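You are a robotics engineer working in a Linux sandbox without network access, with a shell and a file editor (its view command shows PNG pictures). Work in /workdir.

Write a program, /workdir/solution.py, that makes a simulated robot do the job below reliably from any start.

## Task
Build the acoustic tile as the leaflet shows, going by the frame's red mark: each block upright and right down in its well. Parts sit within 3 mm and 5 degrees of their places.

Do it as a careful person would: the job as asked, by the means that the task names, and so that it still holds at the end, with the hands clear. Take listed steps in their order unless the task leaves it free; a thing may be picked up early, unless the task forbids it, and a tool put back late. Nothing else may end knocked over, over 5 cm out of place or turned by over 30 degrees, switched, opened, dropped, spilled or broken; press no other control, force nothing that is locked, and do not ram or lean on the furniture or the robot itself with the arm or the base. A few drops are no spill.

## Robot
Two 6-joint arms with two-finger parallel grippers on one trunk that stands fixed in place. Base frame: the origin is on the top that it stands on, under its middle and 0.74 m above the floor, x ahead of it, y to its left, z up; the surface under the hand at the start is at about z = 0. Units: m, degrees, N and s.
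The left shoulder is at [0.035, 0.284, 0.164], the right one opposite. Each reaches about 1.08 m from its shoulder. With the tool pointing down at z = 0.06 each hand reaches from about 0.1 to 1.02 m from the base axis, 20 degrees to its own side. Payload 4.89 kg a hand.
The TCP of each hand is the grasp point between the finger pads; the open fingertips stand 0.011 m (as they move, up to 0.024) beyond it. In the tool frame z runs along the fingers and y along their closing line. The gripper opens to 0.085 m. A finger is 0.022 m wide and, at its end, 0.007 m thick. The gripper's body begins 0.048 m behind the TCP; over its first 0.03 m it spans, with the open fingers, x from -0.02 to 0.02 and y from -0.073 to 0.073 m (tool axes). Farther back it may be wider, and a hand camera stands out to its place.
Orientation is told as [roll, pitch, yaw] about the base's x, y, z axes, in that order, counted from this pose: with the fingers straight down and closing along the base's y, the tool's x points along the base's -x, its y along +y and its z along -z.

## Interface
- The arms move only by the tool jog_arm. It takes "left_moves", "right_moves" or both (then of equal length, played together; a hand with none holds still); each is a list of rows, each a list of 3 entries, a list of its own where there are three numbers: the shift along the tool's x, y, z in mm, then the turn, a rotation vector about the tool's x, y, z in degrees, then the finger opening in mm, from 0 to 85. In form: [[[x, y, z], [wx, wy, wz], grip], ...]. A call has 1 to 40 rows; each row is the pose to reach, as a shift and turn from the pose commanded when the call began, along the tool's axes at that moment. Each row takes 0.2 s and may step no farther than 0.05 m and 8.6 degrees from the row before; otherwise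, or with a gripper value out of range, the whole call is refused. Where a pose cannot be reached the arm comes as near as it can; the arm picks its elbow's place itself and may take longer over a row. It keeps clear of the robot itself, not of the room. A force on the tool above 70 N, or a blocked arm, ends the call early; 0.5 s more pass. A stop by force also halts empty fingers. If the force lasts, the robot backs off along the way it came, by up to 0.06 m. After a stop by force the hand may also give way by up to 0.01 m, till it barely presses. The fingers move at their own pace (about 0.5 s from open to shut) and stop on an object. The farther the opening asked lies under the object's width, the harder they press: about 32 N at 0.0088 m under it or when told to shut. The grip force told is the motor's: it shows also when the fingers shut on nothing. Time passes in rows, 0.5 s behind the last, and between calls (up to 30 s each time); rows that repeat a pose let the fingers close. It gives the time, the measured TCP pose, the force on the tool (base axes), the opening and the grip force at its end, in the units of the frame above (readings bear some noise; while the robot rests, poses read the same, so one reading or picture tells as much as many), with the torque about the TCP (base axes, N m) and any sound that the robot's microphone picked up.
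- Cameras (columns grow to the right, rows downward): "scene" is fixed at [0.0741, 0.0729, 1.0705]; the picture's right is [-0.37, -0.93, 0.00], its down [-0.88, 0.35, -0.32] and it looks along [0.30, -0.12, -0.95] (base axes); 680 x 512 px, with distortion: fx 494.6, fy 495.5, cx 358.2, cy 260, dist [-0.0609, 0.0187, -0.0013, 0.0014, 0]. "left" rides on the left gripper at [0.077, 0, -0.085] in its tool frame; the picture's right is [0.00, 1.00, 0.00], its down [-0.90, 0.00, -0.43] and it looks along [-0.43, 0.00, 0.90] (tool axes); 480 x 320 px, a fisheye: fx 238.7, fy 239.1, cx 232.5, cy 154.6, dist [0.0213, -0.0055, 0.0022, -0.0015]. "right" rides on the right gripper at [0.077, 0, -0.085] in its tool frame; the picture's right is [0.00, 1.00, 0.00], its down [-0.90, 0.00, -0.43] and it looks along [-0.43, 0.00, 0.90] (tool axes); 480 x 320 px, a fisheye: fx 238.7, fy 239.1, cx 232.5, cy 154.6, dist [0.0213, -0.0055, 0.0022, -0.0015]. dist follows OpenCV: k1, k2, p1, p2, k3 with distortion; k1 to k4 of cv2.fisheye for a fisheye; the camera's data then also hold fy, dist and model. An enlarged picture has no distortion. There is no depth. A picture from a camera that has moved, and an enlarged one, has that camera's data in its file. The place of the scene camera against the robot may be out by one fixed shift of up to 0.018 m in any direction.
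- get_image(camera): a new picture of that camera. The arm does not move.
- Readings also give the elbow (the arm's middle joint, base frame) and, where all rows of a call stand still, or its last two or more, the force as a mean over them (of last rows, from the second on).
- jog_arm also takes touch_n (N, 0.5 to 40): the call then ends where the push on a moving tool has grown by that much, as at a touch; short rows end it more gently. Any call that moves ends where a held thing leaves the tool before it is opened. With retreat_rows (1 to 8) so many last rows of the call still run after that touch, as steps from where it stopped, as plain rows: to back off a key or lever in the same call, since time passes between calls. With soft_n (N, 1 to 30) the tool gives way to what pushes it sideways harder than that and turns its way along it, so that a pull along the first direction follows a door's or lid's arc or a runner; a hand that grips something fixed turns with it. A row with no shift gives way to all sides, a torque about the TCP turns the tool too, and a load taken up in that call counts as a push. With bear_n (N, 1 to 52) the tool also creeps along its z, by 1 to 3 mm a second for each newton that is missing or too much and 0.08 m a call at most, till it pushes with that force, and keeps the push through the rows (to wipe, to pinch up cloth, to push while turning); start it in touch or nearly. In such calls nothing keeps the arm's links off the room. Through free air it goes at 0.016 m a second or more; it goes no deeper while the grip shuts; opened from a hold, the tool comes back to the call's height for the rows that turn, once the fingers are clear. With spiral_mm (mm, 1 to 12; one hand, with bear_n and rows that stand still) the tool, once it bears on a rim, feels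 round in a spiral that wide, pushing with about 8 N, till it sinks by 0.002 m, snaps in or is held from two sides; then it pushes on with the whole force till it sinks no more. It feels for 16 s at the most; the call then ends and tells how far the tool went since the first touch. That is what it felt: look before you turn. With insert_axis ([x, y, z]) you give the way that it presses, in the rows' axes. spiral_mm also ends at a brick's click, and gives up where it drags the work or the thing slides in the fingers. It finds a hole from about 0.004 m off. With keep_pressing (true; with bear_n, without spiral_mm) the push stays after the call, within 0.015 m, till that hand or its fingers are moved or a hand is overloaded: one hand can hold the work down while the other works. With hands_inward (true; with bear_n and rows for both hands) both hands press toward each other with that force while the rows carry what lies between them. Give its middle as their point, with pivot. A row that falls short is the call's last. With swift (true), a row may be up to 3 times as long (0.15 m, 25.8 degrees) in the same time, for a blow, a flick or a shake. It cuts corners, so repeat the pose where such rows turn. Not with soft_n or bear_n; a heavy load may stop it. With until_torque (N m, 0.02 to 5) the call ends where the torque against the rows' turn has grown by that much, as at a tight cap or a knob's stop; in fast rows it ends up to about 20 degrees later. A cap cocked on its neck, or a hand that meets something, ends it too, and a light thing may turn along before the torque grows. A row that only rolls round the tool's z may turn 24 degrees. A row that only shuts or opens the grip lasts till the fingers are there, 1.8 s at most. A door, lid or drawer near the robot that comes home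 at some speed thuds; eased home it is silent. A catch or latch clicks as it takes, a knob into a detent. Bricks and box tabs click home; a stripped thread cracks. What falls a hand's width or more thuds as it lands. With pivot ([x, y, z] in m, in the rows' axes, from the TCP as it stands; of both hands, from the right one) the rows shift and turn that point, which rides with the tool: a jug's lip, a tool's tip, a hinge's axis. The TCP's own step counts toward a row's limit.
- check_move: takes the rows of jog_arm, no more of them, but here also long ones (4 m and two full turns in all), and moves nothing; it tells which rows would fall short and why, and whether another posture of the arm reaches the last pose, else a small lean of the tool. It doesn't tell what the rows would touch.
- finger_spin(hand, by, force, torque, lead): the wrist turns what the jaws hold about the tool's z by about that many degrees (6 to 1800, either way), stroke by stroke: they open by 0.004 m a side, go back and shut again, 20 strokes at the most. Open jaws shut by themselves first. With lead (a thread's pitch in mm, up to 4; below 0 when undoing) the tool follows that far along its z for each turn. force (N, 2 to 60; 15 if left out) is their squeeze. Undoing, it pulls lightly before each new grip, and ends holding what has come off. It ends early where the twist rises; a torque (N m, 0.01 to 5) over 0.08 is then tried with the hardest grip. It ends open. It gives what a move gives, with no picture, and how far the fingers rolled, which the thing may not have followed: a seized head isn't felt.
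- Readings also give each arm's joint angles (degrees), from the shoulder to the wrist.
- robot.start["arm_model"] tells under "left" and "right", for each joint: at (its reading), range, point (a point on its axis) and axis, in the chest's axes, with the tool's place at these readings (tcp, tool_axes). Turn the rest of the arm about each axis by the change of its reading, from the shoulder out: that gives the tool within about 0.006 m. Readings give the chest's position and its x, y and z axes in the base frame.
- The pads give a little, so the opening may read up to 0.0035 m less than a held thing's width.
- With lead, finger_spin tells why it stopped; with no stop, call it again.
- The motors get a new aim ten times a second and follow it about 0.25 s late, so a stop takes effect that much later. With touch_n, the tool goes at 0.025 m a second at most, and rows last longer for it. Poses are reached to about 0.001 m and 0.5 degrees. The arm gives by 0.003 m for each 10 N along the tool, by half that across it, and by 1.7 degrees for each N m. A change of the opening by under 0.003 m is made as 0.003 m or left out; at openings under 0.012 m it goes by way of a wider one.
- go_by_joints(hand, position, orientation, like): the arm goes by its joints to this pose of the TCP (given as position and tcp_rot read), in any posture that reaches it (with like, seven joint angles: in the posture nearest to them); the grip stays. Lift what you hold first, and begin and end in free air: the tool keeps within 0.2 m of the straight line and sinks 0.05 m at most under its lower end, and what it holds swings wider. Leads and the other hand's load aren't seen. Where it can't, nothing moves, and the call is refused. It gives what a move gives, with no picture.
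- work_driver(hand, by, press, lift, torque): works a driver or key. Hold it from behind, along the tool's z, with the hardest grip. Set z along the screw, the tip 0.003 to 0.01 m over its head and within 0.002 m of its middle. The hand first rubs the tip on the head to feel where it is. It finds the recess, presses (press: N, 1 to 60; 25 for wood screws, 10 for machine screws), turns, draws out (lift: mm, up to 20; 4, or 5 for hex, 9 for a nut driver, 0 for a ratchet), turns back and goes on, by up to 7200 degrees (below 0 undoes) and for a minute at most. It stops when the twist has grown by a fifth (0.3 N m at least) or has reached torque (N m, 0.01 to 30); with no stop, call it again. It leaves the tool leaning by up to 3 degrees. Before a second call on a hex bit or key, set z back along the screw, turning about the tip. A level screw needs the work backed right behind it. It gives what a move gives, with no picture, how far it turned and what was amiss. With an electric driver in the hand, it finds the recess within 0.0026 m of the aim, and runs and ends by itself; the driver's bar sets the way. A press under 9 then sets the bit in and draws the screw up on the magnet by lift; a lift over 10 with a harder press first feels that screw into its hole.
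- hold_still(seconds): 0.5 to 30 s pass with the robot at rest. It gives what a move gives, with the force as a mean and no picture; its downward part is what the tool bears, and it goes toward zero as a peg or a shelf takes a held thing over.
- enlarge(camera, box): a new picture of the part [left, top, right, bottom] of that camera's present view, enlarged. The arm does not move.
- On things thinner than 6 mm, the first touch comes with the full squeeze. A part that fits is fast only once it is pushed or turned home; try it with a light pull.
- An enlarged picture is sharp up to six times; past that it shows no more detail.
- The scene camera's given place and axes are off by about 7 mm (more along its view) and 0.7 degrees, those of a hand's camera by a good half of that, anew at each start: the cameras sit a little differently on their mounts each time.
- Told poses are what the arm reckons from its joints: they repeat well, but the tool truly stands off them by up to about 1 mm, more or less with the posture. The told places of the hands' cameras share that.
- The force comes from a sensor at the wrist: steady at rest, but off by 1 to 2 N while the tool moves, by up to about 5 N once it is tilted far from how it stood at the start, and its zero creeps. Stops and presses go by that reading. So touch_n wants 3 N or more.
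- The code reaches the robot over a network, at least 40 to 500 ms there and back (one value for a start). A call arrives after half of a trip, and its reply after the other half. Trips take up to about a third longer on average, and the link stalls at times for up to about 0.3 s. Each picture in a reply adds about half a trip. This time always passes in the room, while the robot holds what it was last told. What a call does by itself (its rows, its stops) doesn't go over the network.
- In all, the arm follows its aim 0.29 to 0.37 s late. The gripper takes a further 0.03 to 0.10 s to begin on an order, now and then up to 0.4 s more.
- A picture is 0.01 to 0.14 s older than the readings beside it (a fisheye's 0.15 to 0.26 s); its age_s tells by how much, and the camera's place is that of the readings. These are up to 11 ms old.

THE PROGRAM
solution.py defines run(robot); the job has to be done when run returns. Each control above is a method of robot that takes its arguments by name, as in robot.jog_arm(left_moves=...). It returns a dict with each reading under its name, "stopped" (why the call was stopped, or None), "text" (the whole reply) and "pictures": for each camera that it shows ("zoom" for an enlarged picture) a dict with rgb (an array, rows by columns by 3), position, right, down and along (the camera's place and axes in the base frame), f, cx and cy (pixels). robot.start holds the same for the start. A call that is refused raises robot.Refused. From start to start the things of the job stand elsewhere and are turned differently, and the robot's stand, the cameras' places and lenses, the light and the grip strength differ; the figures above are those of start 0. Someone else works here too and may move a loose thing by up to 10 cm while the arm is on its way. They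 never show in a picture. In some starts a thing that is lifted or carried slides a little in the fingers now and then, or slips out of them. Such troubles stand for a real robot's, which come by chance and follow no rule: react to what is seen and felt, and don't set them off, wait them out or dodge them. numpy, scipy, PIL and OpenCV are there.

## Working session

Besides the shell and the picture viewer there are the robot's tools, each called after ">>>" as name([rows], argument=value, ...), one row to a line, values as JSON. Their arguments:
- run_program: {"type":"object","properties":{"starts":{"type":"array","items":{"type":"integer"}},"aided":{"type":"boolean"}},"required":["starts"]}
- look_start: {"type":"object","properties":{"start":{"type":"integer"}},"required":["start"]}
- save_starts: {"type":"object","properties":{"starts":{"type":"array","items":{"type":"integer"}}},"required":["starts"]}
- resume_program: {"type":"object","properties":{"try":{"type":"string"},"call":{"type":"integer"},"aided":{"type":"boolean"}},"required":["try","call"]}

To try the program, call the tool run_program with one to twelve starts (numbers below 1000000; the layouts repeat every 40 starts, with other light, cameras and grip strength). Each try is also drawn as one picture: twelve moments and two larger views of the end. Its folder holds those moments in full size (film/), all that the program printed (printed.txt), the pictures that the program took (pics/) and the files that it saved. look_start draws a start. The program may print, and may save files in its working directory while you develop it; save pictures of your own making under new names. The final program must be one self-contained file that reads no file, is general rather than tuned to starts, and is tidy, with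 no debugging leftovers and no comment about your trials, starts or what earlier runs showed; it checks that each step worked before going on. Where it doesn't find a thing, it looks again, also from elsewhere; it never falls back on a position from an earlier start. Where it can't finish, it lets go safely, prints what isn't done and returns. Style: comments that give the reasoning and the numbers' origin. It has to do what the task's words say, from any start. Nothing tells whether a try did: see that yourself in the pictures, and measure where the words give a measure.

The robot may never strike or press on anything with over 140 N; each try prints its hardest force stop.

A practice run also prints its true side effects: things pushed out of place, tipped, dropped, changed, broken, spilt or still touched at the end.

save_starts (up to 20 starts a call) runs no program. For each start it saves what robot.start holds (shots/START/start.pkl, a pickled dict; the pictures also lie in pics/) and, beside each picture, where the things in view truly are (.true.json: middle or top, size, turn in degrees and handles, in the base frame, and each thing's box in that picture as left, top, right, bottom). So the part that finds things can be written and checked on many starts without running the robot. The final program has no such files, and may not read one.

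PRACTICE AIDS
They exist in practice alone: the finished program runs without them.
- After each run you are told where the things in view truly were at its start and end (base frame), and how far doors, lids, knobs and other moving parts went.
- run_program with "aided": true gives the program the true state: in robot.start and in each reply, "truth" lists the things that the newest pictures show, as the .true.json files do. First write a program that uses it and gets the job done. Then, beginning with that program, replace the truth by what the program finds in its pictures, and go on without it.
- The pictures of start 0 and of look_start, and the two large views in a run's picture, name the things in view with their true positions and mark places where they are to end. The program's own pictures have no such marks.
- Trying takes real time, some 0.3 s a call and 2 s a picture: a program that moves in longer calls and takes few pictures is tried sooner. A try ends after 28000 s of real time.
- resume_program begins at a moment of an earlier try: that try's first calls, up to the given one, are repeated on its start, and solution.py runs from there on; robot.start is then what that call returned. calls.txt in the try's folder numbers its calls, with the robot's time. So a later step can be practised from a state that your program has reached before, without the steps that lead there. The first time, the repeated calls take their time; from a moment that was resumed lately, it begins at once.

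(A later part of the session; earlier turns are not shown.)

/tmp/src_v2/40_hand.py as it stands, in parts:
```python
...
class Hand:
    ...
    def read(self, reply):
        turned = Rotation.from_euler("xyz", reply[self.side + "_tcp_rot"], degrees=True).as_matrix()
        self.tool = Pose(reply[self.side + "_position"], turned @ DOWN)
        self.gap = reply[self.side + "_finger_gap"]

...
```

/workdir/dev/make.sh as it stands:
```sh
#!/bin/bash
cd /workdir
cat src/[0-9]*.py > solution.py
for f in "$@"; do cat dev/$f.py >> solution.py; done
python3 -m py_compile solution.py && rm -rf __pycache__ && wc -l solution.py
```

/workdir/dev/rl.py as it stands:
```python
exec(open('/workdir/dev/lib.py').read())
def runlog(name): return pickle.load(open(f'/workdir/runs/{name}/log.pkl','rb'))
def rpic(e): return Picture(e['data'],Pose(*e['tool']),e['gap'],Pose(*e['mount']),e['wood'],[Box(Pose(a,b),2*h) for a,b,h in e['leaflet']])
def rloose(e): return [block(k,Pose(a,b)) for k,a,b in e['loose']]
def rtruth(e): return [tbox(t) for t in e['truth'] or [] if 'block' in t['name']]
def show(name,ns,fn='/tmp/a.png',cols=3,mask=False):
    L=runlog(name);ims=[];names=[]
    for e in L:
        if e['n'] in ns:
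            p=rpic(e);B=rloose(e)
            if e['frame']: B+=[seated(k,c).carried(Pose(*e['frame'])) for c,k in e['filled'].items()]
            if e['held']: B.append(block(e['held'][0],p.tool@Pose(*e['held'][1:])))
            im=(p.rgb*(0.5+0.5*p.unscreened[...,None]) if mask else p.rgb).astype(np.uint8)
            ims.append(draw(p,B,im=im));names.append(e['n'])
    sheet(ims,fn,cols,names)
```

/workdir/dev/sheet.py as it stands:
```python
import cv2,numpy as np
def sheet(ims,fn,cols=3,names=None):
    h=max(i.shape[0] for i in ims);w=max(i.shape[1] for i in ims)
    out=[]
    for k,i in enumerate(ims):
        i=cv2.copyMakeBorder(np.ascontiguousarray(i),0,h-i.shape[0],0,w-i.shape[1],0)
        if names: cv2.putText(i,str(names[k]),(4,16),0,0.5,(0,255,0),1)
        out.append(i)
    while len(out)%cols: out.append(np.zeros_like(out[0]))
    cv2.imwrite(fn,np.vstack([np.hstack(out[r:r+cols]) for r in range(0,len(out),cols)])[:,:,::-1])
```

```bash
cd /workdir && dev/make.sh debug
```

```text
1427 solution.py
```

>>> run_program(starts=[34,4,7,10,16,22,25,12,13,14,15,17], aided=true)

```text
start 34: the program ran to its end; ended at 676 s after 430 calls; force stops 0; side effects: none; picture: runs/013_start34/film.png
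truly, at the start (base frame, m): cream block middle [0.29, 0.26, 0.02], turned -85.0 degrees; cream block middle [0.213, 0.34, 0.02], turned -90.0 degrees; cream block middle [0.291, -0.283, 0.02], turned -83.0 degrees; cream block middle [0.217, -0.444, 0.02], turned -94.0 degrees; orange block middle [0.29, 0.34, 0.03], turned -89.0 degrees; orange block middle [0.213, 0.18, 0.03], turned -91.0 degrees; orange block middle [0.294, -0.443, 0.03], turned -86.0 degrees; orange block middle [0.214, -0.284, 0.03], turned -93.0 degrees; blue block middle [0.367, 0.26, 0.04], turned -86.0 degrees; blue block middle [0.29, 0.18, 0.04], turned -89.0 degrees; blue block middle [0.368, -0.282, 0.04], turned -84.0 degrees; blue block middle [0.293, -0.363, 0.04], turned -89.0 degrees; brown block middle [0.383, 0.325, 0.05], turned 52.0 degrees; brown block middle [0.367, 0.18, 0.05], turned -87.0 degrees; brown block middle [0.37, -0.362, 0.05], turned -83.0 degrees; brown block middle [0.371, -0.442, 0.05], turned -91.0 degrees
truly, at the end (base frame, m): cream block middle [0.268, 0.016, 0.031], turned -89.0 degrees; cream block middle [0.313, -0.027, 0.031], turned -90.0 degrees; cream block middle [0.223, -0.117, 0.031], turned -89.0 degrees; cream block middle [0.357, -0.073, 0.031], turned -90.0 degrees; orange block middle [0.357, 0.016, 0.041], turned -91.0 degrees; orange block middle [0.223, -0.028, 0.041], turned -90.0 degrees; orange block middle [0.313, -0.116, 0.041], turned -90.0 degrees; orange block middle [0.268, -0.072, 0.041], turned -90.0 degrees; blue block middle [0.268, -0.028, 0.051], turned -90.0 degrees; blue block middle [0.312, 0.016, 0.051], turned -90.0 degrees; blue block middle [0.223, -0.072, 0.051], turned -90.0 degrees; blue block middle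 [0.356, -0.117, 0.051], turned -90.0 degrees; brown block middle [0.223, 0.016, 0.061], turned 90.0 degrees; brown block middle [0.357, -0.028, 0.061], turned -90.0 degrees; brown block middle [0.268, -0.117, 0.061], turned -90.0 degrees; brown block middle [0.313, -0.072, 0.061], turned -90.0 degrees
The tile is built: all 16 blocks were seen upright and right down in their wells.

start 4: the program ran to its end; ended at 1000 s after 593 calls; force stops 0; side effects: none; picture: runs/013_start4/film.png
truly, at the start (base frame, m): cream block middle [0.34, 0.26, 0.02], turned -85.0 degrees; cream block middle [0.263, 0.34, 0.02], turned -90.0 degrees; cream block middle [0.34, -0.28, 0.02], turned -84.0 degrees; cream block middle [0.263, -0.44, 0.02], turned -95.0 degrees; orange block middle [0.34, 0.34, 0.03], turned -89.0 degrees; orange block middle [0.263, 0.18, 0.03], turned -92.0 degrees; orange block middle [0.34, -0.44, 0.03], turned -86.0 degrees; orange block middle [0.263, -0.28, 0.03], turned -94.0 degrees; blue block middle [0.417, 0.26, 0.04], turned -86.0 degrees; blue block middle [0.34, 0.18, 0.04], turned -89.0 degrees; blue block middle [0.417, -0.28, 0.04], turned -85.0 degrees; blue block middle [0.34, -0.36, 0.04], turned -90.0 degrees; brown block middle [0.417, 0.34, 0.05], turned -91.0 degrees; brown block middle [0.417, 0.18, 0.05], turned -87.0 degrees; brown block middle [0.417, -0.36, 0.05], turned -84.0 degrees; brown block middle [0.417, -0.44, 0.05], turned -92.0 degrees
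truly, at the end (base frame, m): cream block middle [0.318, 0.017, 0.031], turned -90.0 degrees; cream block middle [0.263, 0.34, 0.02], turned -90.0 degrees; cream block middle [0.34, -0.28, 0.02], turned -84.0 degrees; cream block middle [0.273, -0.117, 0.031], turned -90.0 degrees; orange block middle [0.34, 0.34, 0.03], turned -89.0 degrees; orange block middle [0.263, 0.18, 0.03], turned -92.0 degrees; orange block middle [0.34, -0.44, 0.03], turned -86.0 degrees; orange block middle [0.263, -0.28, 0.03], turned -94.0 degrees; blue block middle [0.417, 0.26, 0.04], turned -86.0 degrees; blue block middle [0.34, 0.18, 0.04], turned -89.0 degrees; blue block middle [0.417, -0.28, 0.04], turned -85.0 degrees; blue block middle [0.34, -0.36, 0.04], turned -90.0 degrees; brown block middle [0.417, 0.34, 0.05], turned -91.0 degrees; brown block middle [0.417, 0.18, 0.05], turned -87.0 degrees; brown block middle [0.417, -0.36, 0.05], turned -84.0 degrees; brown block middle [0.417, -0.44, 0.05], turned -92.0 degrees
Traceback (most recent call last):
  File "solution.py", line 1425, in run
    try: _run(_Robot(robot))
         ~~~~^^^^^^^^^^^^^^^
  File "solution.py", line 1341, in run
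    builder.build()
    ~~~~~~~~~~~~~^^
  File "solution.py", line 1321, in build
    self.move_one()
    ~~~~~~~~~~~~~^^
  File "solution.py", line 1286, in move_one
    if self.pick(grip, aside):
       ~~~~~~~~~^^^^^^^^^^^^^
  File "solution.py", line 1386, in new
    t = _time.process_time(); out = old(*a, **k); _ST["dt"] = _time.process_time() - t
                                    ~~~^^^^^^^^^
  File "solution.py", line 1169, in pick
    there = hand.move(hover, opening=grip.opening) and hand.move(grip.pose, 0.005, touch_n=TOUCH)
            ~~~~~~~~~^^^^^^^^^^^^^^^^^^^^^^^^^^^^^
  File "solution.py", line 789, in move
    return self.follow(self.line(self.tool, goal, step), **options)
           ~~~~~~~~~~~^^^^^^^^^^^^^^^^^^^^^^^^^^^^^^^^^^^^^^^^^^^^^
  File "solution.py", line 1386, in new
    t = _time.process_time(); out = old(*a, **k); _ST["dt"] = _time.process_time() - t
                                    ~~~^^^^^^^^^
  File "solution.py", line 782, in follow
    reply = self.robot.jog_arm(**self.rows(part), **options)
  File "solution.py", line 1372, in f
    if _ST["clock"] > _ST.get("limit", 1000): raise RuntimeError("DEV ABORT")
                                              ^^^^^^^^^^^^^^^^^^^^^^^^^^^^^^^
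RuntimeError: DEV ABORT

start 7: the program ran to its end; ended at 829 s after 470 calls; force stops 0; side effects: none; picture: runs/013_start7/film.png
truly, at the start (base frame, m): cream block middle [0.34, 0.41, 0.02], turned -85.0 degrees; cream block middle [0.263, 0.49, 0.02], turned -90.0 degrees; cream block middle [0.34, -0.13, 0.02], turned -84.0 degrees; cream block middle [0.263, -0.29, 0.02], turned -95.0 degrees; orange block middle [0.34, 0.49, 0.03], turned -89.0 degrees; orange block middle [0.263, 0.33, 0.03], turned -92.0 degrees; orange block middle [0.34, -0.29, 0.03], turned -86.0 degrees; orange block middle [0.263, -0.13, 0.03], turned -94.0 degrees; blue block middle [0.417, 0.41, 0.04], turned -86.0 degrees; blue block middle [0.34, 0.33, 0.04], turned -89.0 degrees; blue block middle [0.417, -0.13, 0.04], turned -85.0 degrees; blue block middle [0.34, -0.21, 0.04], turned -90.0 degrees; brown block middle [0.417, 0.49, 0.05], turned -91.0 degrees; brown block middle [0.417, 0.33, 0.05], turned -87.0 degrees; brown block middle [0.417, -0.21, 0.05], turned -84.0 degrees; brown block middle [0.417, -0.29, 0.05], turned -92.0 degrees
truly, at the end (base frame, m): cream block middle [0.34, 0.41, 0.02], turned -85.0 degrees; cream block middle [0.263, 0.49, 0.02], turned -90.0 degrees; cream block middle [0.34, -0.13, 0.02], turned -84.0 degrees; cream block middle [0.261, -0.289, 0.02], turned -90.0 degrees; orange block middle [0.34, 0.49, 0.03], turned -89.0 degrees; orange block middle [0.263, 0.33, 0.03], turned -92.0 degrees; orange block middle [0.34, -0.29, 0.03], turned -86.0 degrees; orange block middle [0.263, -0.13, 0.03], turned -94.0 degrees; blue block middle [0.417, 0.41, 0.04], turned -86.0 degrees; blue block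 middle [0.34, 0.33, 0.04], turned -89.0 degrees; blue block middle [0.417, -0.13, 0.04], turned -85.0 degrees; blue block middle [0.34, -0.21, 0.04], turned -90.0 degrees; brown block middle [0.417, 0.49, 0.05], turned -91.0 degrees; brown block middle [0.417, 0.33, 0.05], turned -87.0 degrees; brown block middle [0.417, -0.21, 0.05], turned -84.0 degrees; brown block middle [0.417, -0.29, 0.05], turned -92.0 degrees
Not finished: no free place was found for a cream block. Still to do (rows from the red mark, columns from the right): cream in row 1, column 1; blue in row 1, column 2; orange in row 1, column 3; brown in row 1, column 4; brown in row 2, column 1; orange in row 2, column 2; blue in row 2, column 3; cream in row 2, column 4; orange in row 3, column 1; brown in row 3, column 2; cream in row 3, column 3; blue in row 3, column 4; blue in row 4, column 1; cream in row 4, column 2; brown in row 4, column 3; orange in row 4, column 4.

start 10: the program ran to its end; ended at 564 s after 347 calls; force stops 0; side effects: none; picture: runs/013_start10/film.png
truly, at the start (base frame, m): cream block middle [0.34, 0.31, 0.02], turned -85.0 degrees; cream block middle [0.263, 0.39, 0.02], turned -90.0 degrees; cream block middle [0.34, -0.23, 0.02], turned -84.0 degrees; cream block middle [0.263, -0.39, 0.02], turned -95.0 degrees; orange block middle [0.34, 0.39, 0.03], turned -89.0 degrees; orange block middle [0.263, 0.23, 0.03], turned -92.0 degrees; orange block middle [0.34, -0.39, 0.03], turned -86.0 degrees; orange block middle [0.263, -0.23, 0.03], turned -94.0 degrees; blue block middle [0.417, 0.31, 0.04], turned -86.0 degrees; blue block middle [0.34, 0.23, 0.04], turned -89.0 degrees; blue block middle [0.417, -0.23, 0.04], turned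 -85.0 degrees; blue block middle [0.34, -0.31, 0.04], turned -90.0 degrees; brown block middle [0.435, 0.408, 0.05], turned -156.0 degrees; brown block middle [0.417, 0.23, 0.05], turned -87.0 degrees; brown block middle [0.417, -0.31, 0.05], turned -84.0 degrees; brown block middle [0.417, -0.39, 0.05], turned -92.0 degrees
truly, at the end (base frame, m): cream block middle [0.318, 0.066, 0.031], turned -90.0 degrees; cream block middle [0.362, 0.022, 0.031], turned -90.0 degrees; cream block middle [0.407, -0.023, 0.031], turned -89.0 degrees; cream block middle [0.273, -0.067, 0.031], turned -91.0 degrees; orange block middle [0.407, 0.066, 0.041], turned -90.0 degrees; orange block middle [0.273, 0.022, 0.041], turned -90.0 degrees; orange block middle [0.318, -0.023, 0.041], turned -90.0 degrees; orange block middle [0.362, -0.067, 0.041], turned -90.0 degrees; blue block middle [0.317, 0.022, 0.051], turned -90.0 degrees; blue block middle [0.362, 0.067, 0.051], turned -90.0 degrees; blue block middle [0.274, -0.023, 0.051], turned -90.0 degrees; blue block middle [0.407, -0.067, 0.051], turned -90.0 degrees; brown block middle [0.273, 0.067, 0.061], turned 180.0 degrees; brown block middle [0.407, 0.022, 0.061], turned -90.0 degrees; brown block middle [0.318, -0.067, 0.061], turned -90.0 degrees; brown block middle [0.363, -0.023, 0.061], turned -90.0 degrees
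The tile is built: all 16 blocks were seen upright and right down in their wells.

start 16: the program ran to its end; ended at 638 s after 337 calls; force stops 0; side effects: none; picture: runs/013_start16/film.png
truly, at the start (base frame, m): cream block middle [0.34, 0.31, 0.02], turned -85.0 degrees; cream block middle [0.263, 0.39, 0.02], turned -90.0 degrees; cream block middle [0.34, -0.23, 0.02], turned -84.0 degrees; cream block middle [0.263, -0.39, 0.02], turned -95.0 degrees; orange block middle [0.34, 0.39, 0.03], turned -89.0 degrees; orange block middle [0.263, 0.23, 0.03], turned -91.0 degrees; orange block middle [0.34, -0.39, 0.03], turned -86.0 degrees; orange block middle [0.263, -0.23, 0.03], turned -94.0 degrees; blue block middle [0.417, 0.31, 0.04], turned -86.0 degrees; blue block middle [0.34, 0.23, 0.04], turned -89.0 degrees; blue block middle [0.417, -0.23, 0.04], turned -85.0 degrees; blue block middle [0.34, -0.31, 0.04], turned -90.0 degrees; brown block middle [0.428, 0.419, 0.05], turned 180.0 degrees; brown block middle [0.417, 0.23, 0.05], turned -87.0 degrees; brown block middle [0.417, -0.31, 0.05], turned -84.0 degrees; brown block middle [0.417, -0.39, 0.05], turned -92.0 degrees
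truly, at the end (base frame, m): cream block middle [0.318, 0.067, 0.031], turned -90.0 degrees; cream block middle [0.363, 0.022, 0.031], turned -90.0 degrees; cream block middle [0.407, -0.023, 0.031], turned -90.0 degrees; cream block middle [0.273, -0.067, 0.031], turned -91.0 degrees; orange block middle [0.407, 0.066, 0.041], turned -90.0 degrees; orange block middle [0.273, 0.022, 0.041], turned -90.0 degrees; orange block middle [0.318, -0.022, 0.041], turned -91.0 degrees; orange block middle [0.362, -0.067, 0.041], turned -91.0 degrees; blue block middle [0.317, 0.022, 0.051], turned -90.0 degrees; blue block middle [0.363, 0.066, 0.051], turned -91.0 degrees; blue block middle [0.273, -0.023, 0.051], turned -90.0 degrees; blue block middle [0.407, -0.067, 0.051], turned -91.0 degrees; brown block middle [0.273, 0.067, 0.061], turned -180.0 degrees; brown block middle [0.406, 0.022, 0.061], turned -91.0 degrees; brown block middle [0.317, -0.067, 0.061], turned -91.0 degrees; brown block middle [0.362, -0.023, 0.061], turned -90.0 degrees
The tile is built: all 16 blocks were seen upright and right down in their wells.

start 22: the program ran to its end; ended at 538 s after 333 calls; force stops 0; side effects: none; picture: runs/013_start22/film.png
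truly, at the start (base frame, m): cream block middle [0.34, 0.31, 0.02], turned -85.0 degrees; cream block middle [0.263, 0.39, 0.02], turned -90.0 degrees; cream block middle [0.34, -0.23, 0.02], turned -84.0 degrees; cream block middle [0.263, -0.39, 0.02], turned -95.0 degrees; orange block middle [0.34, 0.39, 0.03], turned -89.0 degrees; orange block middle [0.263, 0.23, 0.03], turned -92.0 degrees; orange block middle [0.34, -0.39, 0.03], turned -86.0 degrees; orange block middle [0.263, -0.23, 0.03], turned -94.0 degrees; blue block middle [0.417, 0.31, 0.04], turned -86.0 degrees; blue block middle [0.34, 0.23, 0.04], turned -89.0 degrees; blue block middle [0.417, -0.23, 0.04], turned -85.0 degrees; blue block middle [0.34, -0.31, 0.04], turned -90.0 degrees; brown block middle [0.417, 0.39, 0.05], turned -91.0 degrees; brown block middle [0.417, 0.23, 0.05], turned -87.0 degrees; brown block middle [0.417, -0.31, 0.05], turned -84.0 degrees; brown block middle [0.417, -0.39, 0.05], turned -92.0 degrees
truly, at the end (base frame, m): cream block middle [0.318, 0.067, 0.031], turned -89.0 degrees; cream block middle [0.362, 0.022, 0.031], turned -90.0 degrees; cream block middle [0.407, -0.023, 0.031], turned -89.0 degrees; cream block middle [0.274, -0.067, 0.031], turned -90.0 degrees; orange block middle [0.407, 0.066, 0.041], turned -91.0 degrees; orange block middle [0.273, 0.022, 0.041], turned -91.0 degrees; orange block middle [0.318, -0.023, 0.041], turned -90.0 degrees; orange block middle [0.362, -0.067, 0.041], turned -90.0 degrees; blue block middle [0.318, 0.022, 0.051], turned -90.0 degrees; blue block middle [0.363, 0.066, 0.051], turned -90.0 degrees; blue block middle [0.273, -0.022, 0.051], turned -91.0 degrees; blue block middle [0.407,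 -0.067, 0.051], turned -90.0 degrees; brown block middle [0.273, 0.066, 0.061], turned -90.0 degrees; brown block middle [0.407, 0.022, 0.061], turned -90.0 degrees; brown block middle [0.318, -0.067, 0.061], turned -90.0 degrees; brown block middle [0.362, -0.023, 0.061], turned -91.0 degrees
The tile is built: all 16 blocks were seen upright and right down in their wells.

start 25: the program ran to its end; ended at 677 s after 334 calls; force stops 0; side effects: none; picture: runs/013_start25/film.png
truly, at the start (base frame, m): cream block middle [0.29, 0.26, 0.02], turned -85.0 degrees; cream block middle [0.213, 0.34, 0.02], turned -90.0 degrees; cream block middle [0.29, -0.28, 0.02], turned -84.0 degrees; cream block middle [0.213, -0.44, 0.02], turned -95.0 degrees; orange block middle [0.29, 0.34, 0.03], turned -89.0 degrees; orange block middle [0.213, 0.18, 0.03], turned -92.0 degrees; orange block middle [0.29, -0.44, 0.03], turned -86.0 degrees; orange block middle [0.213, -0.28, 0.03], turned -94.0 degrees; blue block middle [0.367, 0.26, 0.04], turned -86.0 degrees; blue block middle [0.29, 0.18, 0.04], turned -89.0 degrees; blue block middle [0.367, -0.28, 0.04], turned -85.0 degrees; blue block middle [0.29, -0.36, 0.04], turned -90.0 degrees; brown block middle [0.367, 0.34, 0.05], turned -91.0 degrees; brown block middle [0.367, 0.18, 0.05], turned -87.0 degrees; brown block middle [0.367, -0.36, 0.05], turned -84.0 degrees; brown block middle [0.367, -0.44, 0.05], turned -92.0 degrees
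truly, at the end (base frame, m): cream block middle [0.267, 0.016, 0.031], turned -90.0 degrees; cream block middle [0.312, -0.028, 0.031], turned -90.0 degrees; cream block middle [0.223, -0.117, 0.031], turned -90.0 degrees; cream block middle [0.356, -0.072, 0.031], turned -90.0 degrees; orange block middle [0.357, 0.016, 0.041], turned -90.0 degrees; orange block middle [0.223, -0.028, 0.041], turned -90.0 degrees; orange block middle [0.267, -0.073, 0.041], turned -90.0 degrees; orange block middle [0.312, -0.117, 0.041], turned -90.0 degrees; blue block middle [0.267, -0.028, 0.051], turned -90.0 degrees; blue block middle [0.312, 0.016, 0.051], turned -90.0 degrees; blue block middle [0.223, -0.072, 0.051], turned -90.0 degrees; blue block middle [0.357, -0.117, 0.051], turned -90.0 degrees; brown block middle [0.223, 0.016, 0.061], turned -89.0 degrees; brown block middle [0.356, -0.028, 0.061], turned -90.0 degrees; brown block middle [0.268, -0.117, 0.061], turned -90.0 degrees; brown block middle [0.312, -0.073, 0.061], turned -90.0 degrees
The tile is built: all 16 blocks were seen upright and right down in their wells.

start 12: the program ran to its end; ended at 522 s after 337 calls; force stops 0; side effects: none; picture: runs/013_start12/film.png
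truly, at the start (base frame, m): cream block middle [0.34, 0.31, 0.02], turned -85.0 degrees; cream block middle [0.263, 0.39, 0.02], turned -90.0 degrees; cream block middle [0.34, -0.23, 0.02], turned -84.0 degrees; cream block middle [0.263, -0.39, 0.02], turned -95.0 degrees; orange block middle [0.34, 0.39, 0.03], turned -89.0 degrees; orange block middle [0.263, 0.23, 0.03], turned -92.0 degrees; orange block middle [0.34, -0.39, 0.03], turned -86.0 degrees; orange block middle [0.263, -0.23, 0.03], turned -94.0 degrees; blue block middle [0.417, 0.31, 0.04], turned -86.0 degrees; blue block middle [0.34, 0.23, 0.04], turned -89.0 degrees; blue block middle [0.417, -0.23, 0.04], turned -85.0 degrees; blue block middle [0.34, -0.31, 0.04], turned -90.0 degrees; brown block middle [0.417, 0.39, 0.05], turned -91.0 degrees; brown block middle [0.417, 0.23, 0.05], turned -87.0 degrees; brown block middle [0.417, -0.31, 0.05], turned -84.0 degrees; brown block middle [0.417, -0.39, 0.05], turned -92.0 degrees
truly, at the end (base frame, m): cream block middle [0.318, 0.067, 0.031], turned -89.0 degrees; cream block middle [0.363, 0.022, 0.031], turned -90.0 degrees; cream block middle [0.407, -0.022, 0.031], turned -90.0 degrees; cream block middle [0.274, -0.067, 0.031], turned -91.0 degrees; orange block middle [0.407, 0.067, 0.041], turned -90.0 degrees; orange block middle [0.274, 0.022, 0.041], turned -90.0 degrees; orange block middle [0.318, -0.022, 0.041], turned -90.0 degrees; orange block middle [0.363, -0.067, 0.041], turned -90.0 degrees; blue block middle [0.318, 0.022, 0.051], turned -90.0 degrees; blue block middle [0.363, 0.066, 0.051], turned -90.0 degrees; blue block middle [0.274, -0.023, 0.051], turned -90.0 degrees; blue block middle [0.408,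 -0.067, 0.051], turned -90.0 degrees; brown block middle [0.273, 0.066, 0.061], turned -89.0 degrees; brown block middle [0.407, 0.022, 0.061], turned -90.0 degrees; brown block middle [0.319, -0.068, 0.061], turned -90.0 degrees; brown block middle [0.363, -0.023, 0.061], turned -89.0 degrees
The tile is built: all 16 blocks were seen upright and right down in their wells.

start 13: the program ran to its end; ended at 535 s after 338 calls; force stops 0; side effects: none; picture: runs/013_start13/film.png
truly, at the start (base frame, m): cream block middle [0.34, 0.31, 0.02], turned -85.0 degrees; cream block middle [0.263, 0.39, 0.02], turned -90.0 degrees; cream block middle [0.34, -0.23, 0.02], turned -84.0 degrees; cream block middle [0.263, -0.39, 0.02], turned -95.0 degrees; orange block middle [0.34, 0.39, 0.03], turned -89.0 degrees; orange block middle [0.263, 0.23, 0.03], turned -92.0 degrees; orange block middle [0.34, -0.39, 0.03], turned -86.0 degrees; orange block middle [0.263, -0.23, 0.03], turned -94.0 degrees; blue block middle [0.417, 0.31, 0.04], turned -86.0 degrees; blue block middle [0.34, 0.23, 0.04], turned -89.0 degrees; blue block middle [0.417, -0.23, 0.04], turned -85.0 degrees; blue block middle [0.34, -0.31, 0.04], turned -90.0 degrees; brown block middle [0.417, 0.39, 0.05], turned -91.0 degrees; brown block middle [0.417, 0.23, 0.05], turned -87.0 degrees; brown block middle [0.417, -0.31, 0.05], turned -84.0 degrees; brown block middle [0.417, -0.39, 0.05], turned -92.0 degrees
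truly, at the end (base frame, m): cream block middle [0.317, 0.066, 0.031], turned -90.0 degrees; cream block middle [0.362, 0.021, 0.031], turned -91.0 degrees; cream block middle [0.406, -0.023, 0.031], turned -90.0 degrees; cream block middle [0.273, -0.067, 0.031], turned -91.0 degrees; orange block middle [0.407, 0.066, 0.041], turned -90.0 degrees; orange block middle [0.273, 0.022, 0.041], turned -90.0 degrees; orange block middle [0.318, -0.023, 0.041], turned -91.0 degrees; orange block middle [0.362, -0.067, 0.041], turned -90.0 degrees; blue block middle [0.317, 0.021, 0.051], turned -90.0 degrees; blue block middle [0.362, 0.066, 0.051], turned -90.0 degrees; blue block middle [0.273, -0.022, 0.051], turned -90.0 degrees; blue block middle [0.406, -0.068, 0.051], turned -90.0 degrees; brown block middle [0.273, 0.066, 0.061], turned -91.0 degrees; brown block middle [0.407, 0.021, 0.061], turned -91.0 degrees; brown block middle [0.317, -0.067, 0.061], turned -90.0 degrees; brown block middle [0.362, -0.023, 0.061], turned -90.0 degrees
The tile is built: all 16 blocks were seen upright and right down in their wells.

start 14: the program ran to its end; ended at 617 s after 345 calls; force stops 0; side effects: none; picture: runs/013_start14/film.png
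truly, at the start (base frame, m): cream block middle [0.34, 0.26, 0.02], turned -85.0 degrees; cream block middle [0.263, 0.34, 0.02], turned -90.0 degrees; cream block middle [0.34, -0.28, 0.02], turned -84.0 degrees; cream block middle [0.263, -0.44, 0.02], turned -95.0 degrees; orange block middle [0.34, 0.34, 0.03], turned -89.0 degrees; orange block middle [0.263, 0.18, 0.03], turned -92.0 degrees; orange block middle [0.34, -0.44, 0.03], turned -86.0 degrees; orange block middle [0.263, -0.28, 0.03], turned -94.0 degrees; blue block middle [0.417, 0.26, 0.04], turned -86.0 degrees; blue block middle [0.34, 0.18, 0.04], turned -89.0 degrees; blue block middle [0.417, -0.28, 0.04], turned -85.0 degrees; blue block middle [0.34, -0.36, 0.04], turned -90.0 degrees; brown block middle [0.417, 0.34, 0.05], turned -91.0 degrees; brown block middle [0.417, 0.18, 0.05], turned -87.0 degrees; brown block middle [0.417, -0.36, 0.05], turned -84.0 degrees; brown block middle [0.417, -0.44, 0.05], turned -92.0 degrees
truly, at the end (base frame, m): cream block middle [0.317, 0.017, 0.031], turned -90.0 degrees; cream block middle [0.361, -0.028, 0.031], turned -91.0 degrees; cream block middle [0.405, -0.072, 0.031], turned -91.0 degrees; cream block middle [0.272, -0.116, 0.031], turned -92.0 degrees; orange block middle [0.407, 0.017, 0.041], turned -90.0 degrees; orange block middle [0.272, -0.027, 0.041], turned -91.0 degrees; orange block middle [0.316, -0.072, 0.041], turned -91.0 degrees; orange block middle [0.36, -0.116, 0.041], turned -90.0 degrees; blue block middle [0.317, -0.028, 0.051], turned -90.0 degrees; blue block middle [0.362, 0.017, 0.051], turned -90.0 degrees; blue block middle [0.272, -0.072, 0.051], turned -91.0 degrees; blue block middle [0.405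, -0.117, 0.051], turned -91.0 degrees; brown block middle [0.272, 0.017, 0.061], turned -91.0 degrees; brown block middle [0.406, -0.028, 0.061], turned -90.0 degrees; brown block middle [0.317, -0.117, 0.061], turned -90.0 degrees; brown block middle [0.361, -0.072, 0.061], turned -91.0 degrees
The tile is built: all 16 blocks were seen upright and right down in their wells.

start 15: the program ran to its end; ended at 540 s after 335 calls; force stops 0; side effects: none; picture: runs/013_start15/film.png
truly, at the start (base frame, m): cream block middle [0.34, 0.31, 0.02], turned -85.0 degrees; cream block middle [0.263, 0.39, 0.02], turned -90.0 degrees; cream block middle [0.34, -0.23, 0.02], turned -84.0 degrees; cream block middle [0.263, -0.39, 0.02], turned -95.0 degrees; orange block middle [0.34, 0.39, 0.03], turned -89.0 degrees; orange block middle [0.263, 0.23, 0.03], turned -92.0 degrees; orange block middle [0.34, -0.39, 0.03], turned -86.0 degrees; orange block middle [0.263, -0.23, 0.03], turned -94.0 degrees; blue block middle [0.417, 0.31, 0.04], turned -86.0 degrees; blue block middle [0.34, 0.23, 0.04], turned -89.0 degrees; blue block middle [0.417, -0.23, 0.04], turned -85.0 degrees; blue block middle [0.34, -0.31, 0.04], turned -90.0 degrees; brown block middle [0.417, 0.39, 0.05], turned -91.0 degrees; brown block middle [0.417, 0.23, 0.05], turned -87.0 degrees; brown block middle [0.417, -0.31, 0.05], turned -84.0 degrees; brown block middle [0.417, -0.39, 0.05], turned -92.0 degrees
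truly, at the end (base frame, m): cream block middle [0.317, 0.067, 0.031], turned -90.0 degrees; cream block middle [0.362, 0.022, 0.031], turned -90.0 degrees; cream block middle [0.406, -0.023, 0.031], turned -91.0 degrees; cream block middle [0.273, -0.067, 0.031], turned -91.0 degrees; orange block middle [0.406, 0.066, 0.041], turned -90.0 degrees; orange block middle [0.273, 0.022, 0.041], turned -91.0 degrees; orange block middle [0.318, -0.022, 0.041], turned -90.0 degrees; orange block middle [0.362, -0.066, 0.041], turned -91.0 degrees; blue block middle [0.317, 0.023, 0.051], turned -90.0 degrees; blue block middle [0.362, 0.067, 0.051], turned -89.0 degrees; blue block middle [0.273, -0.022, 0.051], turned -90.0 degrees; blue block middle [0.406, -0.067, 0.051], turned -89.0 degrees; brown block middle [0.274, 0.066, 0.061], turned -90.0 degrees; brown block middle [0.406, 0.022, 0.061], turned -90.0 degrees; brown block middle [0.318, -0.067, 0.061], turned -90.0 degrees; brown block middle [0.362, -0.023, 0.061], turned -90.0 degrees
The tile is built: all 16 blocks were seen upright and right down in their wells.

start 17: the program ran to its end; ended at 1000 s after 544 calls; force stops 0; side effects: none; picture: runs/013_start17/film.png
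truly, at the start (base frame, m): cream block middle [0.34, 0.31, 0.02], turned -85.0 degrees; cream block middle [0.263, 0.39, 0.02], turned -90.0 degrees; cream block middle [0.34, -0.23, 0.02], turned -84.0 degrees; cream block middle [0.263, -0.39, 0.02], turned -95.0 degrees; orange block middle [0.34, 0.39, 0.03], turned -89.0 degrees; orange block middle [0.263, 0.23, 0.03], turned -92.0 degrees; orange block middle [0.34, -0.39, 0.03], turned -86.0 degrees; orange block middle [0.263, -0.23, 0.03], turned -94.0 degrees; blue block middle [0.417, 0.31, 0.04], turned -86.0 degrees; blue block middle [0.34, 0.23, 0.04], turned -89.0 degrees; blue block middle [0.417, -0.23, 0.04], turned -85.0 degrees; blue block middle [0.34, -0.31, 0.04], turned -90.0 degrees; brown block middle [0.417, 0.39, 0.05], turned -91.0 degrees; brown block middle [0.417, 0.23, 0.05], turned -87.0 degrees; brown block middle [0.417, -0.31, 0.05], turned -84.0 degrees; brown block middle [0.417, -0.39, 0.05], turned -92.0 degrees
truly, at the end (base frame, m): cream block middle [0.317, 0.066, 0.031], turned -90.0 degrees; cream block middle [0.263, 0.389, 0.02], turned -90.0 degrees; cream block middle [0.273, -0.067, 0.031], turned -90.0 degrees; cream block middle [0.407, -0.023, 0.031], turned -90.0 degrees; orange block middle [0.34, 0.39, 0.03], turned -89.0 degrees; orange block middle [0.263, 0.23, 0.03], turned -92.0 degrees; orange block middle [0.34, -0.39, 0.03], turned -86.0 degrees; orange block middle [0.263, -0.23, 0.03], turned -94.0 degrees; blue block middle [0.417, 0.31, 0.04], turned -86.0 degrees; blue block middle [0.34, 0.23, 0.04], turned -89.0 degrees; blue block middle [0.417, -0.23, 0.04], turned -85.0 degrees; blue block middle [0.34, -0.31, 0.04], turned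 -90.0 degrees; brown block middle [0.417, 0.39, 0.05], turned -91.0 degrees; brown block middle [0.417, 0.23, 0.05], turned -87.0 degrees; brown block middle [0.417, -0.31, 0.05], turned -84.0 degrees; brown block middle [0.417, -0.39, 0.05], turned -92.0 degrees
Traceback (most recent call last):
  File "solution.py", line 1425, in run
    try: _run(_Robot(robot))
         ~~~~^^^^^^^^^^^^^^^
  File "solution.py", line 1341, in run
    builder.build()
    ~~~~~~~~~~~~~^^
  File "solution.py", line 1321, in build
    self.move_one()
    ~~~~~~~~~~~~~^^
  File "solution.py", line 1286, in move_one
    if self.pick(grip, aside):
       ~~~~~~~~~^^^^^^^^^^^^^
  File "solution.py", line 1386, in new
    t = _time.process_time(); out = old(*a, **k); _ST["dt"] = _time.process_time() - t
                                    ~~~^^^^^^^^^
  File "solution.py", line 1169, in pick
    there = hand.move(hover, opening=grip.opening) and hand.move(grip.pose, 0.005, touch_n=TOUCH)
                                                       ~~~~~~~~~^^^^^^^^^^^^^^^^^^^^^^^^^^^^^^^^^
  File "solution.py", line 789, in move
    return self.follow(self.line(self.tool, goal, step), **options)
           ~~~~~~~~~~~^^^^^^^^^^^^^^^^^^^^^^^^^^^^^^^^^^^^^^^^^^^^^
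  File "solution.py", line 1386, in new
    t = _time.process_time(); out = old(*a, **k); _ST["dt"] = _time.process_time() - t
                                    ~~~^^^^^^^^^
  File "solution.py", line 782, in follow
    reply = self.robot.jog_arm(**self.rows(part), **options)
  File "solution.py", line 1372, in f
    if _ST["clock"] > _ST.get("limit", 1000): raise RuntimeError("DEV ABORT")
                                              ^^^^^^^^^^^^^^^^^^^^^^^^^^^^^^^
RuntimeError: DEV ABORT
```

```bash
cd /workdir && head -70 runs/013_start4/dbg.txt | cut -c1-200
```

```text
[   6.4 #4] check: every row is in reach
[   9.9 #6] find_frame [338.0, -51.5, 0.0] -0.3
[  29.7 #18] calibrated left [0.7, -0.7, 2.2] [201. 176. 128.] frame [339.8, -49.9, 0.0] -0.3
[  53.4 #31] calibrated right [-1.0, 1.9, -5.4] [220. 187. 135.] frame [339.9, -50.2, 0.0] 0.2
[  59.4 #34] survey 16 missing [] cr bl or br br or bl cr or br cr bl bl cr br or clutter 1
[  59.4 #35] plan  1.6s right cream@[262.6, -441.2, 17.7] tilt0.0 yaw85 cost 4.3 tilt 10 yaw -5 open 56 held [0.0, 0.0, 26.4]
[  76.6 #42]   picked 0.04
[  81.3 #45]   held moved [0.3, 0.0, -0.5] turn 0.0 merit 0.76 in tool [0.5, 0.0, 25.9] ERR[0.4, 0.6, -0.8] truetilt 0
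[  81.3 #45]   frame [339.6, -49.9, -0.3] 0.0 share 1.00 seen 27
[  87.8 #48]   lowered [0.2, 0.2, -0.9] 0.3 [0.7, -0.4, 1.5] 0.04
[  91.2 #51]   let go; (0, 0) filled 1 loose 15  
[  97.5 #53] plan  1.6s left cream@[340.0, 259.5, 17.6] tilt0.0 yaw5 cost 5.0 tilt 0 yaw 5 open 49 held [0.0, 0.0, 24.6]
[ 111.7 #60]   picked 0.04
[ 116.1 #63]   held moved [0.3, -0.2, -0.7] turn 0.2 merit 0.63 in tool [-0.2, -0.2, 23.5] ERR[0.9, -0.3, -1.1] truetilt 0
[ 116.1 #63]   frame [339.7, -50.2, -0.2] -0.3 share 1.00 seen 47
[ 122.5 #66]   lowered [0.1, -0.1, -0.7] 0.3 [0.0, 0.0, 0.5] 0.04
[ 125.9 #69]   let go; (1, 3) filled 2 loose 14  
[ 125.9 #70] plan  1.0s left cream@[263.5, 340.8, 18.1] tilt0.0 yaw-0 cost 4.3 tilt 10 yaw -0 open 56 held [0.0, -0.0, 26.4]
[ 140.9 #76]   PICK FAILED 0.056
[ 140.9 #76] SEARCH ['cream'] [0.26313562 0.33997192 0.01835786]
[ 143.8 #79]   discover 1 0.3s ['cream@[263.1, 339.8, 17.9] tilt0.0 yaw90 ERR[0.1, -0.2, -2.1] truetilt 0'] []
[ 143.8 #79] SEARCHED, missing []
[ 143.8 #80] plan  0.9s left cream@[263.1, 339.8, 17.9] tilt0.0 yaw90 cost 4.3 tilt 10 yaw 0 open 56 held [-0.0, 0.0, 26.4]
[ 157.3 #86]   PICK FAILED 0.056
[ 157.3 #86] SEARCH ['cream'] [0.26327916 0.34002604 0.01818867]
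[ 160.1 #89]   discover 1 0.5s ['cream@[263.1, 339.6, 17.7] tilt0.0 yaw-0 ERR[0.1, -0.4, -2.3] truetilt 0'] []
[ 160.1 #89] SEARCHED, missing []
[ 160.1 #90] plan  1.1s left cream@[263.1, 339.6, 17.7] tilt0.0 yaw-0 cost 4.3 tilt 10 yaw -0 open 56 held [0.0, 0.0, 26.4]
[ 174.3 #96]   PICK FAILED 0.056
[ 174.3 #96] SEARCH ['cream'] [0.26340398 0.34017246 0.01798936]
[ 177.1 #99]   discover 1 0.5s ['cream@[263.1, 339.9, 17.8] tilt0.0 yaw-0 ERR[0.1, -0.1, -2.2] truetilt 0'] []
[ 177.1 #99] SEARCHED, missing []
[ 177.1 #100] plan  1.1s left cream@[263.1, 339.9, 17.8] tilt0.0 yaw-0 cost 4.3 tilt 10 yaw -0 open 56 held [0.0, 0.0, 26.4]
[ 191.4 #106]   PICK FAILED 0.056
[ 191.4 #106] SEARCH ['cream'] [0.26325064 0.33983582 0.01804971]
[ 194.1 #109]   discover 1 0.3s ['cream@[263.1, 339.9, 17.9] tilt0.0 yaw-0 ERR[0.1, -0.1, -2.1] truetilt 0'] []
[ 194.1 #109] SEARCHED, missing []
[ 194.1 #110] plan  0.9s left cream@[263.1, 339.9, 17.9] tilt0.0 yaw-0 cost 4.3 tilt 10 yaw -0 open 56 held [0.0, 0.0, 26.4]
[ 208.4 #116]   PICK FAILED 0.056
[ 208.4 #116] SEARCH ['cream'] [0.26340182 0.33994903 0.01807435]
[ 211.2 #119]   discover 1 0.3s ['cream@[263.0, 339.7, 17.9] tilt0.0 yaw0 ERR[-0.0, -0.3, -2.1] truetilt 0'] []
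[ 211.2 #119] SEARCHED, missing []
[ 211.2 #120] plan  0.8s left cream@[263.0, 339.7, 17.9] tilt0.0 yaw0 cost 4.3 tilt 10 yaw 0 open 56 held [0.0, 0.0, 26.4]
[ 225.0 #126]   PICK FAILED 0.056
[ 225.0 #126] SEARCH ['cream'] [0.26308992 0.33998033 0.01808491]
[ 227.8 #129]   discover 1 0.3s ['cream@[263.0, 339.9, 17.8] tilt0.0 yaw-0 ERR[0.0, -0.1, -2.2] truetilt 0'] []
[ 227.8 #129] SEARCHED, missing []
[ 227.8 #130] plan  0.8s left cream@[263.0, 339.9, 17.8] tilt0.0 yaw-0 cost 4.3 tilt 10 yaw -0 open 56 held [-0.0, 0.0, 26.4]
[ 241.3 #136]   PICK FAILED 0.056
[ 241.3 #136] SEARCH ['cream'] [0.26319352 0.33994823 0.01802096]
[ 244.1 #139]   discover 1 0.3s ['cream@[262.9, 340.0, 17.6] tilt0.0 yaw-1 ERR[-0.1, -0.0, -2.4] truetilt 0'] []
[ 244.1 #139] SEARCHED, missing []
[ 244.1 #140] plan  0.8s left cream@[262.9, 340.0, 17.6] tilt0.0 yaw-1 cost 4.3 tilt 10 yaw -1 open 56 held [0.0, 0.0, 26.4]
[ 257.9 #146]   PICK FAILED 0.056
[ 257.9 #146] SEARCH ['cream'] [0.26331007 0.33994276 0.01804514]
[ 260.7 #149]   discover 1 0.5s ['cream@[263.4, 339.9, 17.6] tilt0.0 yaw-0 ERR[0.4, -0.1, -2.4] truetilt 0'] []
[ 260.7 #149] SEARCHED, missing []
[ 260.7 #150] plan  1.3s left cream@[263.4, 339.9, 17.6] tilt0.0 yaw-0 cost 4.3 tilt 10 yaw -0 open 56 held [0.0, 0.0, 26.4]
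[ 275.1 #156]   PICK FAILED 0.056
[ 275.1 #156] SEARCH ['cream'] [0.26340939 0.3399654  0.01792688]
[ 277.8 #159]   discover 1 0.3s ['cream@[262.9, 339.8, 17.8] tilt0.0 yaw-0 ERR[-0.1, -0.2, -2.2] truetilt 0'] []
[ 277.8 #159] SEARCHED, missing []
[ 277.8 #160] plan  0.8s left cream@[262.9, 339.8, 17.8] tilt0.0 yaw-0 cost 4.3 tilt 10 yaw -0 open 56 held [0.0, 0.0, 26.4]
[ 291.8 #166]   PICK FAILED 0.0564
[ 291.8 #166] SEARCH ['cream'] [0.2634068  0.33984872 0.01809362]
[ 294.5 #169]   discover 1 0.3s ['cream@[263.2, 339.7, 17.9] tilt0.0 yaw-0 ERR[0.2, -0.3, -2.1] truetilt 0'] []
[ 294.5 #169] SEARCHED, missing []
[ 294.5 #170] plan  0.8s left cream@[263.2, 339.7, 17.9] tilt0.0 yaw-0 cost 4.3 tilt 10 yaw -0 open 56 held [0.0, 0.0, 26.4]
[ 308.4 #176]   PICK FAILED 0.0564
[ 308.4 #176] SEARCH ['cream'] [0.26303041 0.3399657  0.01810253]
```

```bash
cd /workdir && head -50 runs/013_start7/dbg.txt | cut -c1-200; echo; sed -n 20,60p runs/013_start17/dbg.txt | cut -c1-200
```

```text
[   6.7 #4] check: every row is in reach
[  11.7 #6] find_frame [338.4, 96.1, -0.0] -0.1
[  33.7 #18] calibrated left [2.6, 1.0, -4.1] [208. 162. 111.] frame [340.1, 99.7, 0.0] 0.1
[  60.3 #31] calibrated right [-1.0, -3.0, -0.6] [206. 171. 123.] frame [340.6, 99.0, 0.0] -0.2
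[  66.7 #34] survey 17 missing [] cr bl or br br or bl cr or br cr bl bl cr br or clutter 1
[  66.7 #35] plan  0.6s right cream@[262.7, -291.2, 17.9] tilt0.0 yaw-5 cost 2.5 tilt 0 yaw -5 open 56 held [0.0, 0.0, 24.6]
[  85.2 #42]   picked 0.0402
[  90.2 #45]   held None
[  94.3 #48]   held None
[  98.3 #51]   held None
[ 104.4 #54]   held None
[ 114.2 #59]   lowered [0.4, 0.0, -0.6] 0.3 [0.5, -0.4, 0.6] 0.0402
[ 118.0 #62]   let go; None filled 0 loose 17  
[ 118.0 #63] plan  0.9s right cream@[263.6, -292.4, 19.0] tilt0.0 yaw-1 cost 2.5 tilt 0 yaw -1 open 56 held [0.0, 0.0, 24.6]
[ 133.8 #70]   picked 0.0402
[ 139.0 #73]   held None
[ 142.9 #76]   held None
[ 147.2 #79]   held None
[ 153.2 #82]   held None
[ 160.0 #85]   lowered [0.5, -0.0, 0.0] 0.2 [0.7, 0.3, 0.8] 0.0402
[ 163.9 #88]   let go; None filled 0 loose 17  
[ 163.9 #89] plan  0.6s right cream@[264.2, -292.7, 19.0] tilt0.0 yaw-0 cost 2.5 tilt 0 yaw -0 open 56 held [0.0, 0.0, 24.6]
[ 179.2 #96]   picked 0.0402
[ 184.3 #99]   held None
[ 188.4 #102]   held None
[ 192.4 #105]   held None
[ 198.3 #108]   held None
[ 204.9 #111]   lowered [0.9, 0.3, 0.1] 0.3 [0.5, 0.1, 0.8] 0.0402
[ 208.7 #114]   let go; None filled 0 loose 17  
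[ 208.7 #115] plan  0.6s right cream@[264.7, -292.3, 19.1] tilt0.0 yaw-0 cost 2.5 tilt 0 yaw -0 open 56 held [0.0, 0.0, 24.6]
[ 224.4 #122]   picked 0.0402
[ 229.5 #125]   held None
[ 233.7 #128]   held None
[ 237.8 #131]   held None
[ 243.8 #134]   held None
[ 250.5 #137]   lowered [0.7, 0.2, -0.2] 0.1 [0.2, 0.0, 0.9] 0.0402
[ 254.3 #140]   let go; None filled 0 loose 17  
[ 254.3 #141] plan  0.6s right cream@[263.7, -292.2, 19.1] tilt0.0 yaw-1 cost 2.5 tilt 0 yaw -1 open 56 held [0.0, 0.0, 24.6]
[ 270.1 #148]   picked 0.0406
[ 275.3 #151]   held None
[ 279.3 #154]   held None
[ 283.4 #157]   held None
[ 289.4 #160]   held None
[ 298.8 #165]   lowered [0.0, 0.1, 0.1] 0.4 [0.3, 0.7, 0.9] 0.0402
[ 302.6 #168]   let go; None filled 0 loose 17  
[ 302.6 #169] plan  0.6s right cream@[263.6, -292.0, 19.1] tilt0.0 yaw-1 cost 2.5 tilt 0 yaw -1 open 56 held [0.0, 0.0, 24.6]
[ 318.0 #176]   picked 0.0402
[ 323.1 #179]   held None
[ 327.1 #182]   held None
[ 331.0 #185]   held None

[ 159.9 #82]   picked 0.04
[ 164.7 #85]   held moved [0.1, -0.5, -0.5] turn 0.1 merit 0.74 in tool [0.1, -0.5, 22.9] ERR[0.4, -0.4, -0.5] truetilt 0
[ 164.7 #85]   frame [339.5, -0.8, -0.1] -0.3 share 1.00 seen 50
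[ 171.9 #88]   lowered [-0.1, -0.1, -0.5] 0.5 [-0.2, 0.5, 0.3] 0.04
[ 175.6 #91]   let go; (1, 3) filled 3 loose 13  
[ 175.6 #92] plan  0.6s left cream@[263.7, 390.4, 18.4] tilt0.0 yaw-0 cost 4.3 tilt 10 yaw -0 open 56 held [-0.0, 0.0, 26.4]
[ 191.7 #98]   PICK FAILED 0.056
[ 191.7 #98] SEARCH ['cream'] [0.26322875 0.38954135 0.01869558]
[ 194.7 #101]   discover 1 0.2s ['cream@[263.1, 389.6, 17.9] tilt0.0 yaw-1 ERR[0.1, -0.4, -2.1] truetilt 0'] []
[ 194.7 #101] SEARCHED, missing []
[ 194.7 #102] plan  0.6s left cream@[263.1, 389.6, 17.9] tilt0.0 yaw-1 cost 4.3 tilt 10 yaw -1 open 56 held [-0.0, 0.0, 26.4]
[ 209.8 #108]   PICK FAILED 0.056
[ 209.8 #108] SEARCH ['cream'] [0.26312835 0.38961226 0.01820664]
[ 212.8 #111]   discover 1 0.2s ['cream@[262.9, 389.8, 17.9] tilt0.0 yaw-0 ERR[-0.1, -0.2, -2.1] truetilt 0'] []
[ 212.8 #111] SEARCHED, missing []
[ 212.8 #112] plan  0.6s left cream@[262.9, 389.8, 17.9] tilt0.0 yaw-0 cost 4.3 tilt 10 yaw -0 open 56 held [-0.0, 0.0, 26.4]
[ 227.8 #118]   PICK FAILED 0.056
[ 227.8 #118] SEARCH ['cream'] [0.26310877 0.38968047 0.0183799 ]
[ 230.8 #121]   discover 1 0.2s ['cream@[263.2, 389.9, 17.9] tilt0.0 yaw-0 ERR[0.2, -0.1, -2.1] truetilt 0'] []
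[ 230.8 #121] SEARCHED, missing []
[ 230.8 #122] plan  0.6s left cream@[263.2, 389.9, 17.9] tilt0.0 yaw-0 cost 4.3 tilt 10 yaw -0 open 56 held [-0.0, -0.0, 26.4]
[ 245.6 #128]   PICK FAILED 0.056
[ 245.6 #128] SEARCH ['cream'] [0.26314826 0.38963747 0.01832711]
[ 248.6 #131]   discover 1 0.4s ['cream@[263.1, 389.6, 18.0] tilt0.0 yaw-0 ERR[0.1, -0.4, -2.0] truetilt 0'] []
[ 248.6 #131] SEARCHED, missing []
[ 248.6 #132] plan  1.0s left cream@[263.1, 389.6, 18.0] tilt0.0 yaw-0 cost 4.3 tilt 10 yaw -0 open 56 held [0.0, 0.0, 26.4]
[ 264.1 #138]   PICK FAILED 0.056
[ 264.1 #138] SEARCH ['cream'] [0.26298271 0.38954991 0.01839708]
[ 267.1 #141]   discover 1 0.2s ['cream@[263.2, 389.8, 17.9] tilt0.0 yaw-0 ERR[0.2, -0.2, -2.1] truetilt 0'] []
[ 267.1 #141] SEARCHED, missing []
[ 267.1 #142] plan  0.6s left cream@[263.2, 389.8, 17.9] tilt0.0 yaw-0 cost 4.3 tilt 10 yaw -0 open 56 held [0.0, 0.0, 26.4]
[ 282.6 #148]   PICK FAILED 0.0563
[ 282.6 #148] SEARCH ['cream'] [0.2631589  0.38941525 0.01847907]
[ 285.7 #151]   discover 1 0.2s ['cream@[263.0, 389.4, 18.0] tilt0.0 yaw0 ERR[-0.0, -0.6, -2.0] truetilt 0'] []
[ 285.7 #151] SEARCHED, missing []
[ 285.7 #152] plan  0.6s left cream@[263.0, 389.4, 18.0] tilt0.0 yaw0 cost 4.3 tilt 10 yaw 0 open 56 held [-0.0, 0.0, 26.4]
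[ 301.8 #159]   picked 0.04
[ 307.0 #162]   held None
[ 311.0 #165]   held None
[ 314.9 #168]   held None
[ 321.1 #171]   held None
```

```bash
cd /workdir && cat dev/lib.py && cat > /tmp/s.py <<'E'
exec(open('/workdir/dev/rl.py').read())
ims=[];names=[]
for name,ns in (('013_start4',(63,72,75)),('013_start7',(40,45,48)),('013_start17',(94,97,162))):
    L=runlog(name); print(name,[e['n'] for e in L][:30])
    for n in ns:
        e=min(L,key=lambda e:abs(e['n']-n)); p=rpic(e); ims.append(p.rgb.astype(np.uint8)); names.append(f"{name[4:]} {e['n']}")
sheet(ims,'/tmp/a.png',3,names)
E
python3 /tmp/s.py
```

```text
import pickle,sys,glob,time;sys.path.insert(0,'/workdir/dev')
for f in sorted(glob.glob('/workdir/src/[0-9]*.py')): exec(compile(open(f).read(),f,'exec'))
from sheet import sheet
np.set_printoptions(suppress=True,linewidth=200)
def tool(e): return Pose(e['p'],Rotation.from_euler('xyz',e['rot'],degrees=True).as_matrix()@DOWN)
def tbox(t): return block(t['name'].split()[0],Pose(t['centre'],turn_z(t['yaw'])))
S=[1,4,7,10,16,22,25,34]
def load(s):
    log=pickle.load(open(f'/workdir/runs/007_start{s}/log.pkl','rb'))
    d=np.array(log['truth'][0]['centre'])-[0.34,0.31,0.02]
    return log,np.array([0.34,0,0])+d
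def draw(p,boxes,K=1,col=(0,255,0),im=None):
    if im is None: im=cv2.resize(p.rgb.astype(np.uint8),None,fx=K,fy=K,interpolation=cv2.INTER_CUBIC)
    for b in boxes:
        e=box_edges(b,p.camera.at)
        for r in e:
            u=(p.project(np.array([r[:3]-r[3:6]*.7,r[:3]+r[3:6]*.7]))+.5)*K-.5
            if np.abs(u).max()<5000: cv2.line(im,tuple((u[0]*16).astype(int).tolist()),tuple((u[1]*16).astype(int).tolist()),col,1,cv2.LINE_AA,4)
    return im
013_start4 [6, 9, 12, 15, 18, 21, 25, 28, 31, 34, 37, 40, 45, 51, 55, 58, 63, 69, 72, 75, 79, 82, 85, 89, 92, 95, 99, 102, 105, 109]
013_start7 [6, 9, 12, 15, 18, 21, 25, 28, 31, 34, 37, 40, 45, 48, 51, 54, 62, 65, 68, 73, 76, 79, 82, 88, 91, 94, 99, 102, 105, 108]
013_start17 [6, 9, 12, 15, 18, 21, 25, 28, 31, 34, 37, 40, 45, 48, 56, 59, 62, 67, 73, 77, 80, 85, 91, 94, 97, 101, 104, 107, 111, 114]
```

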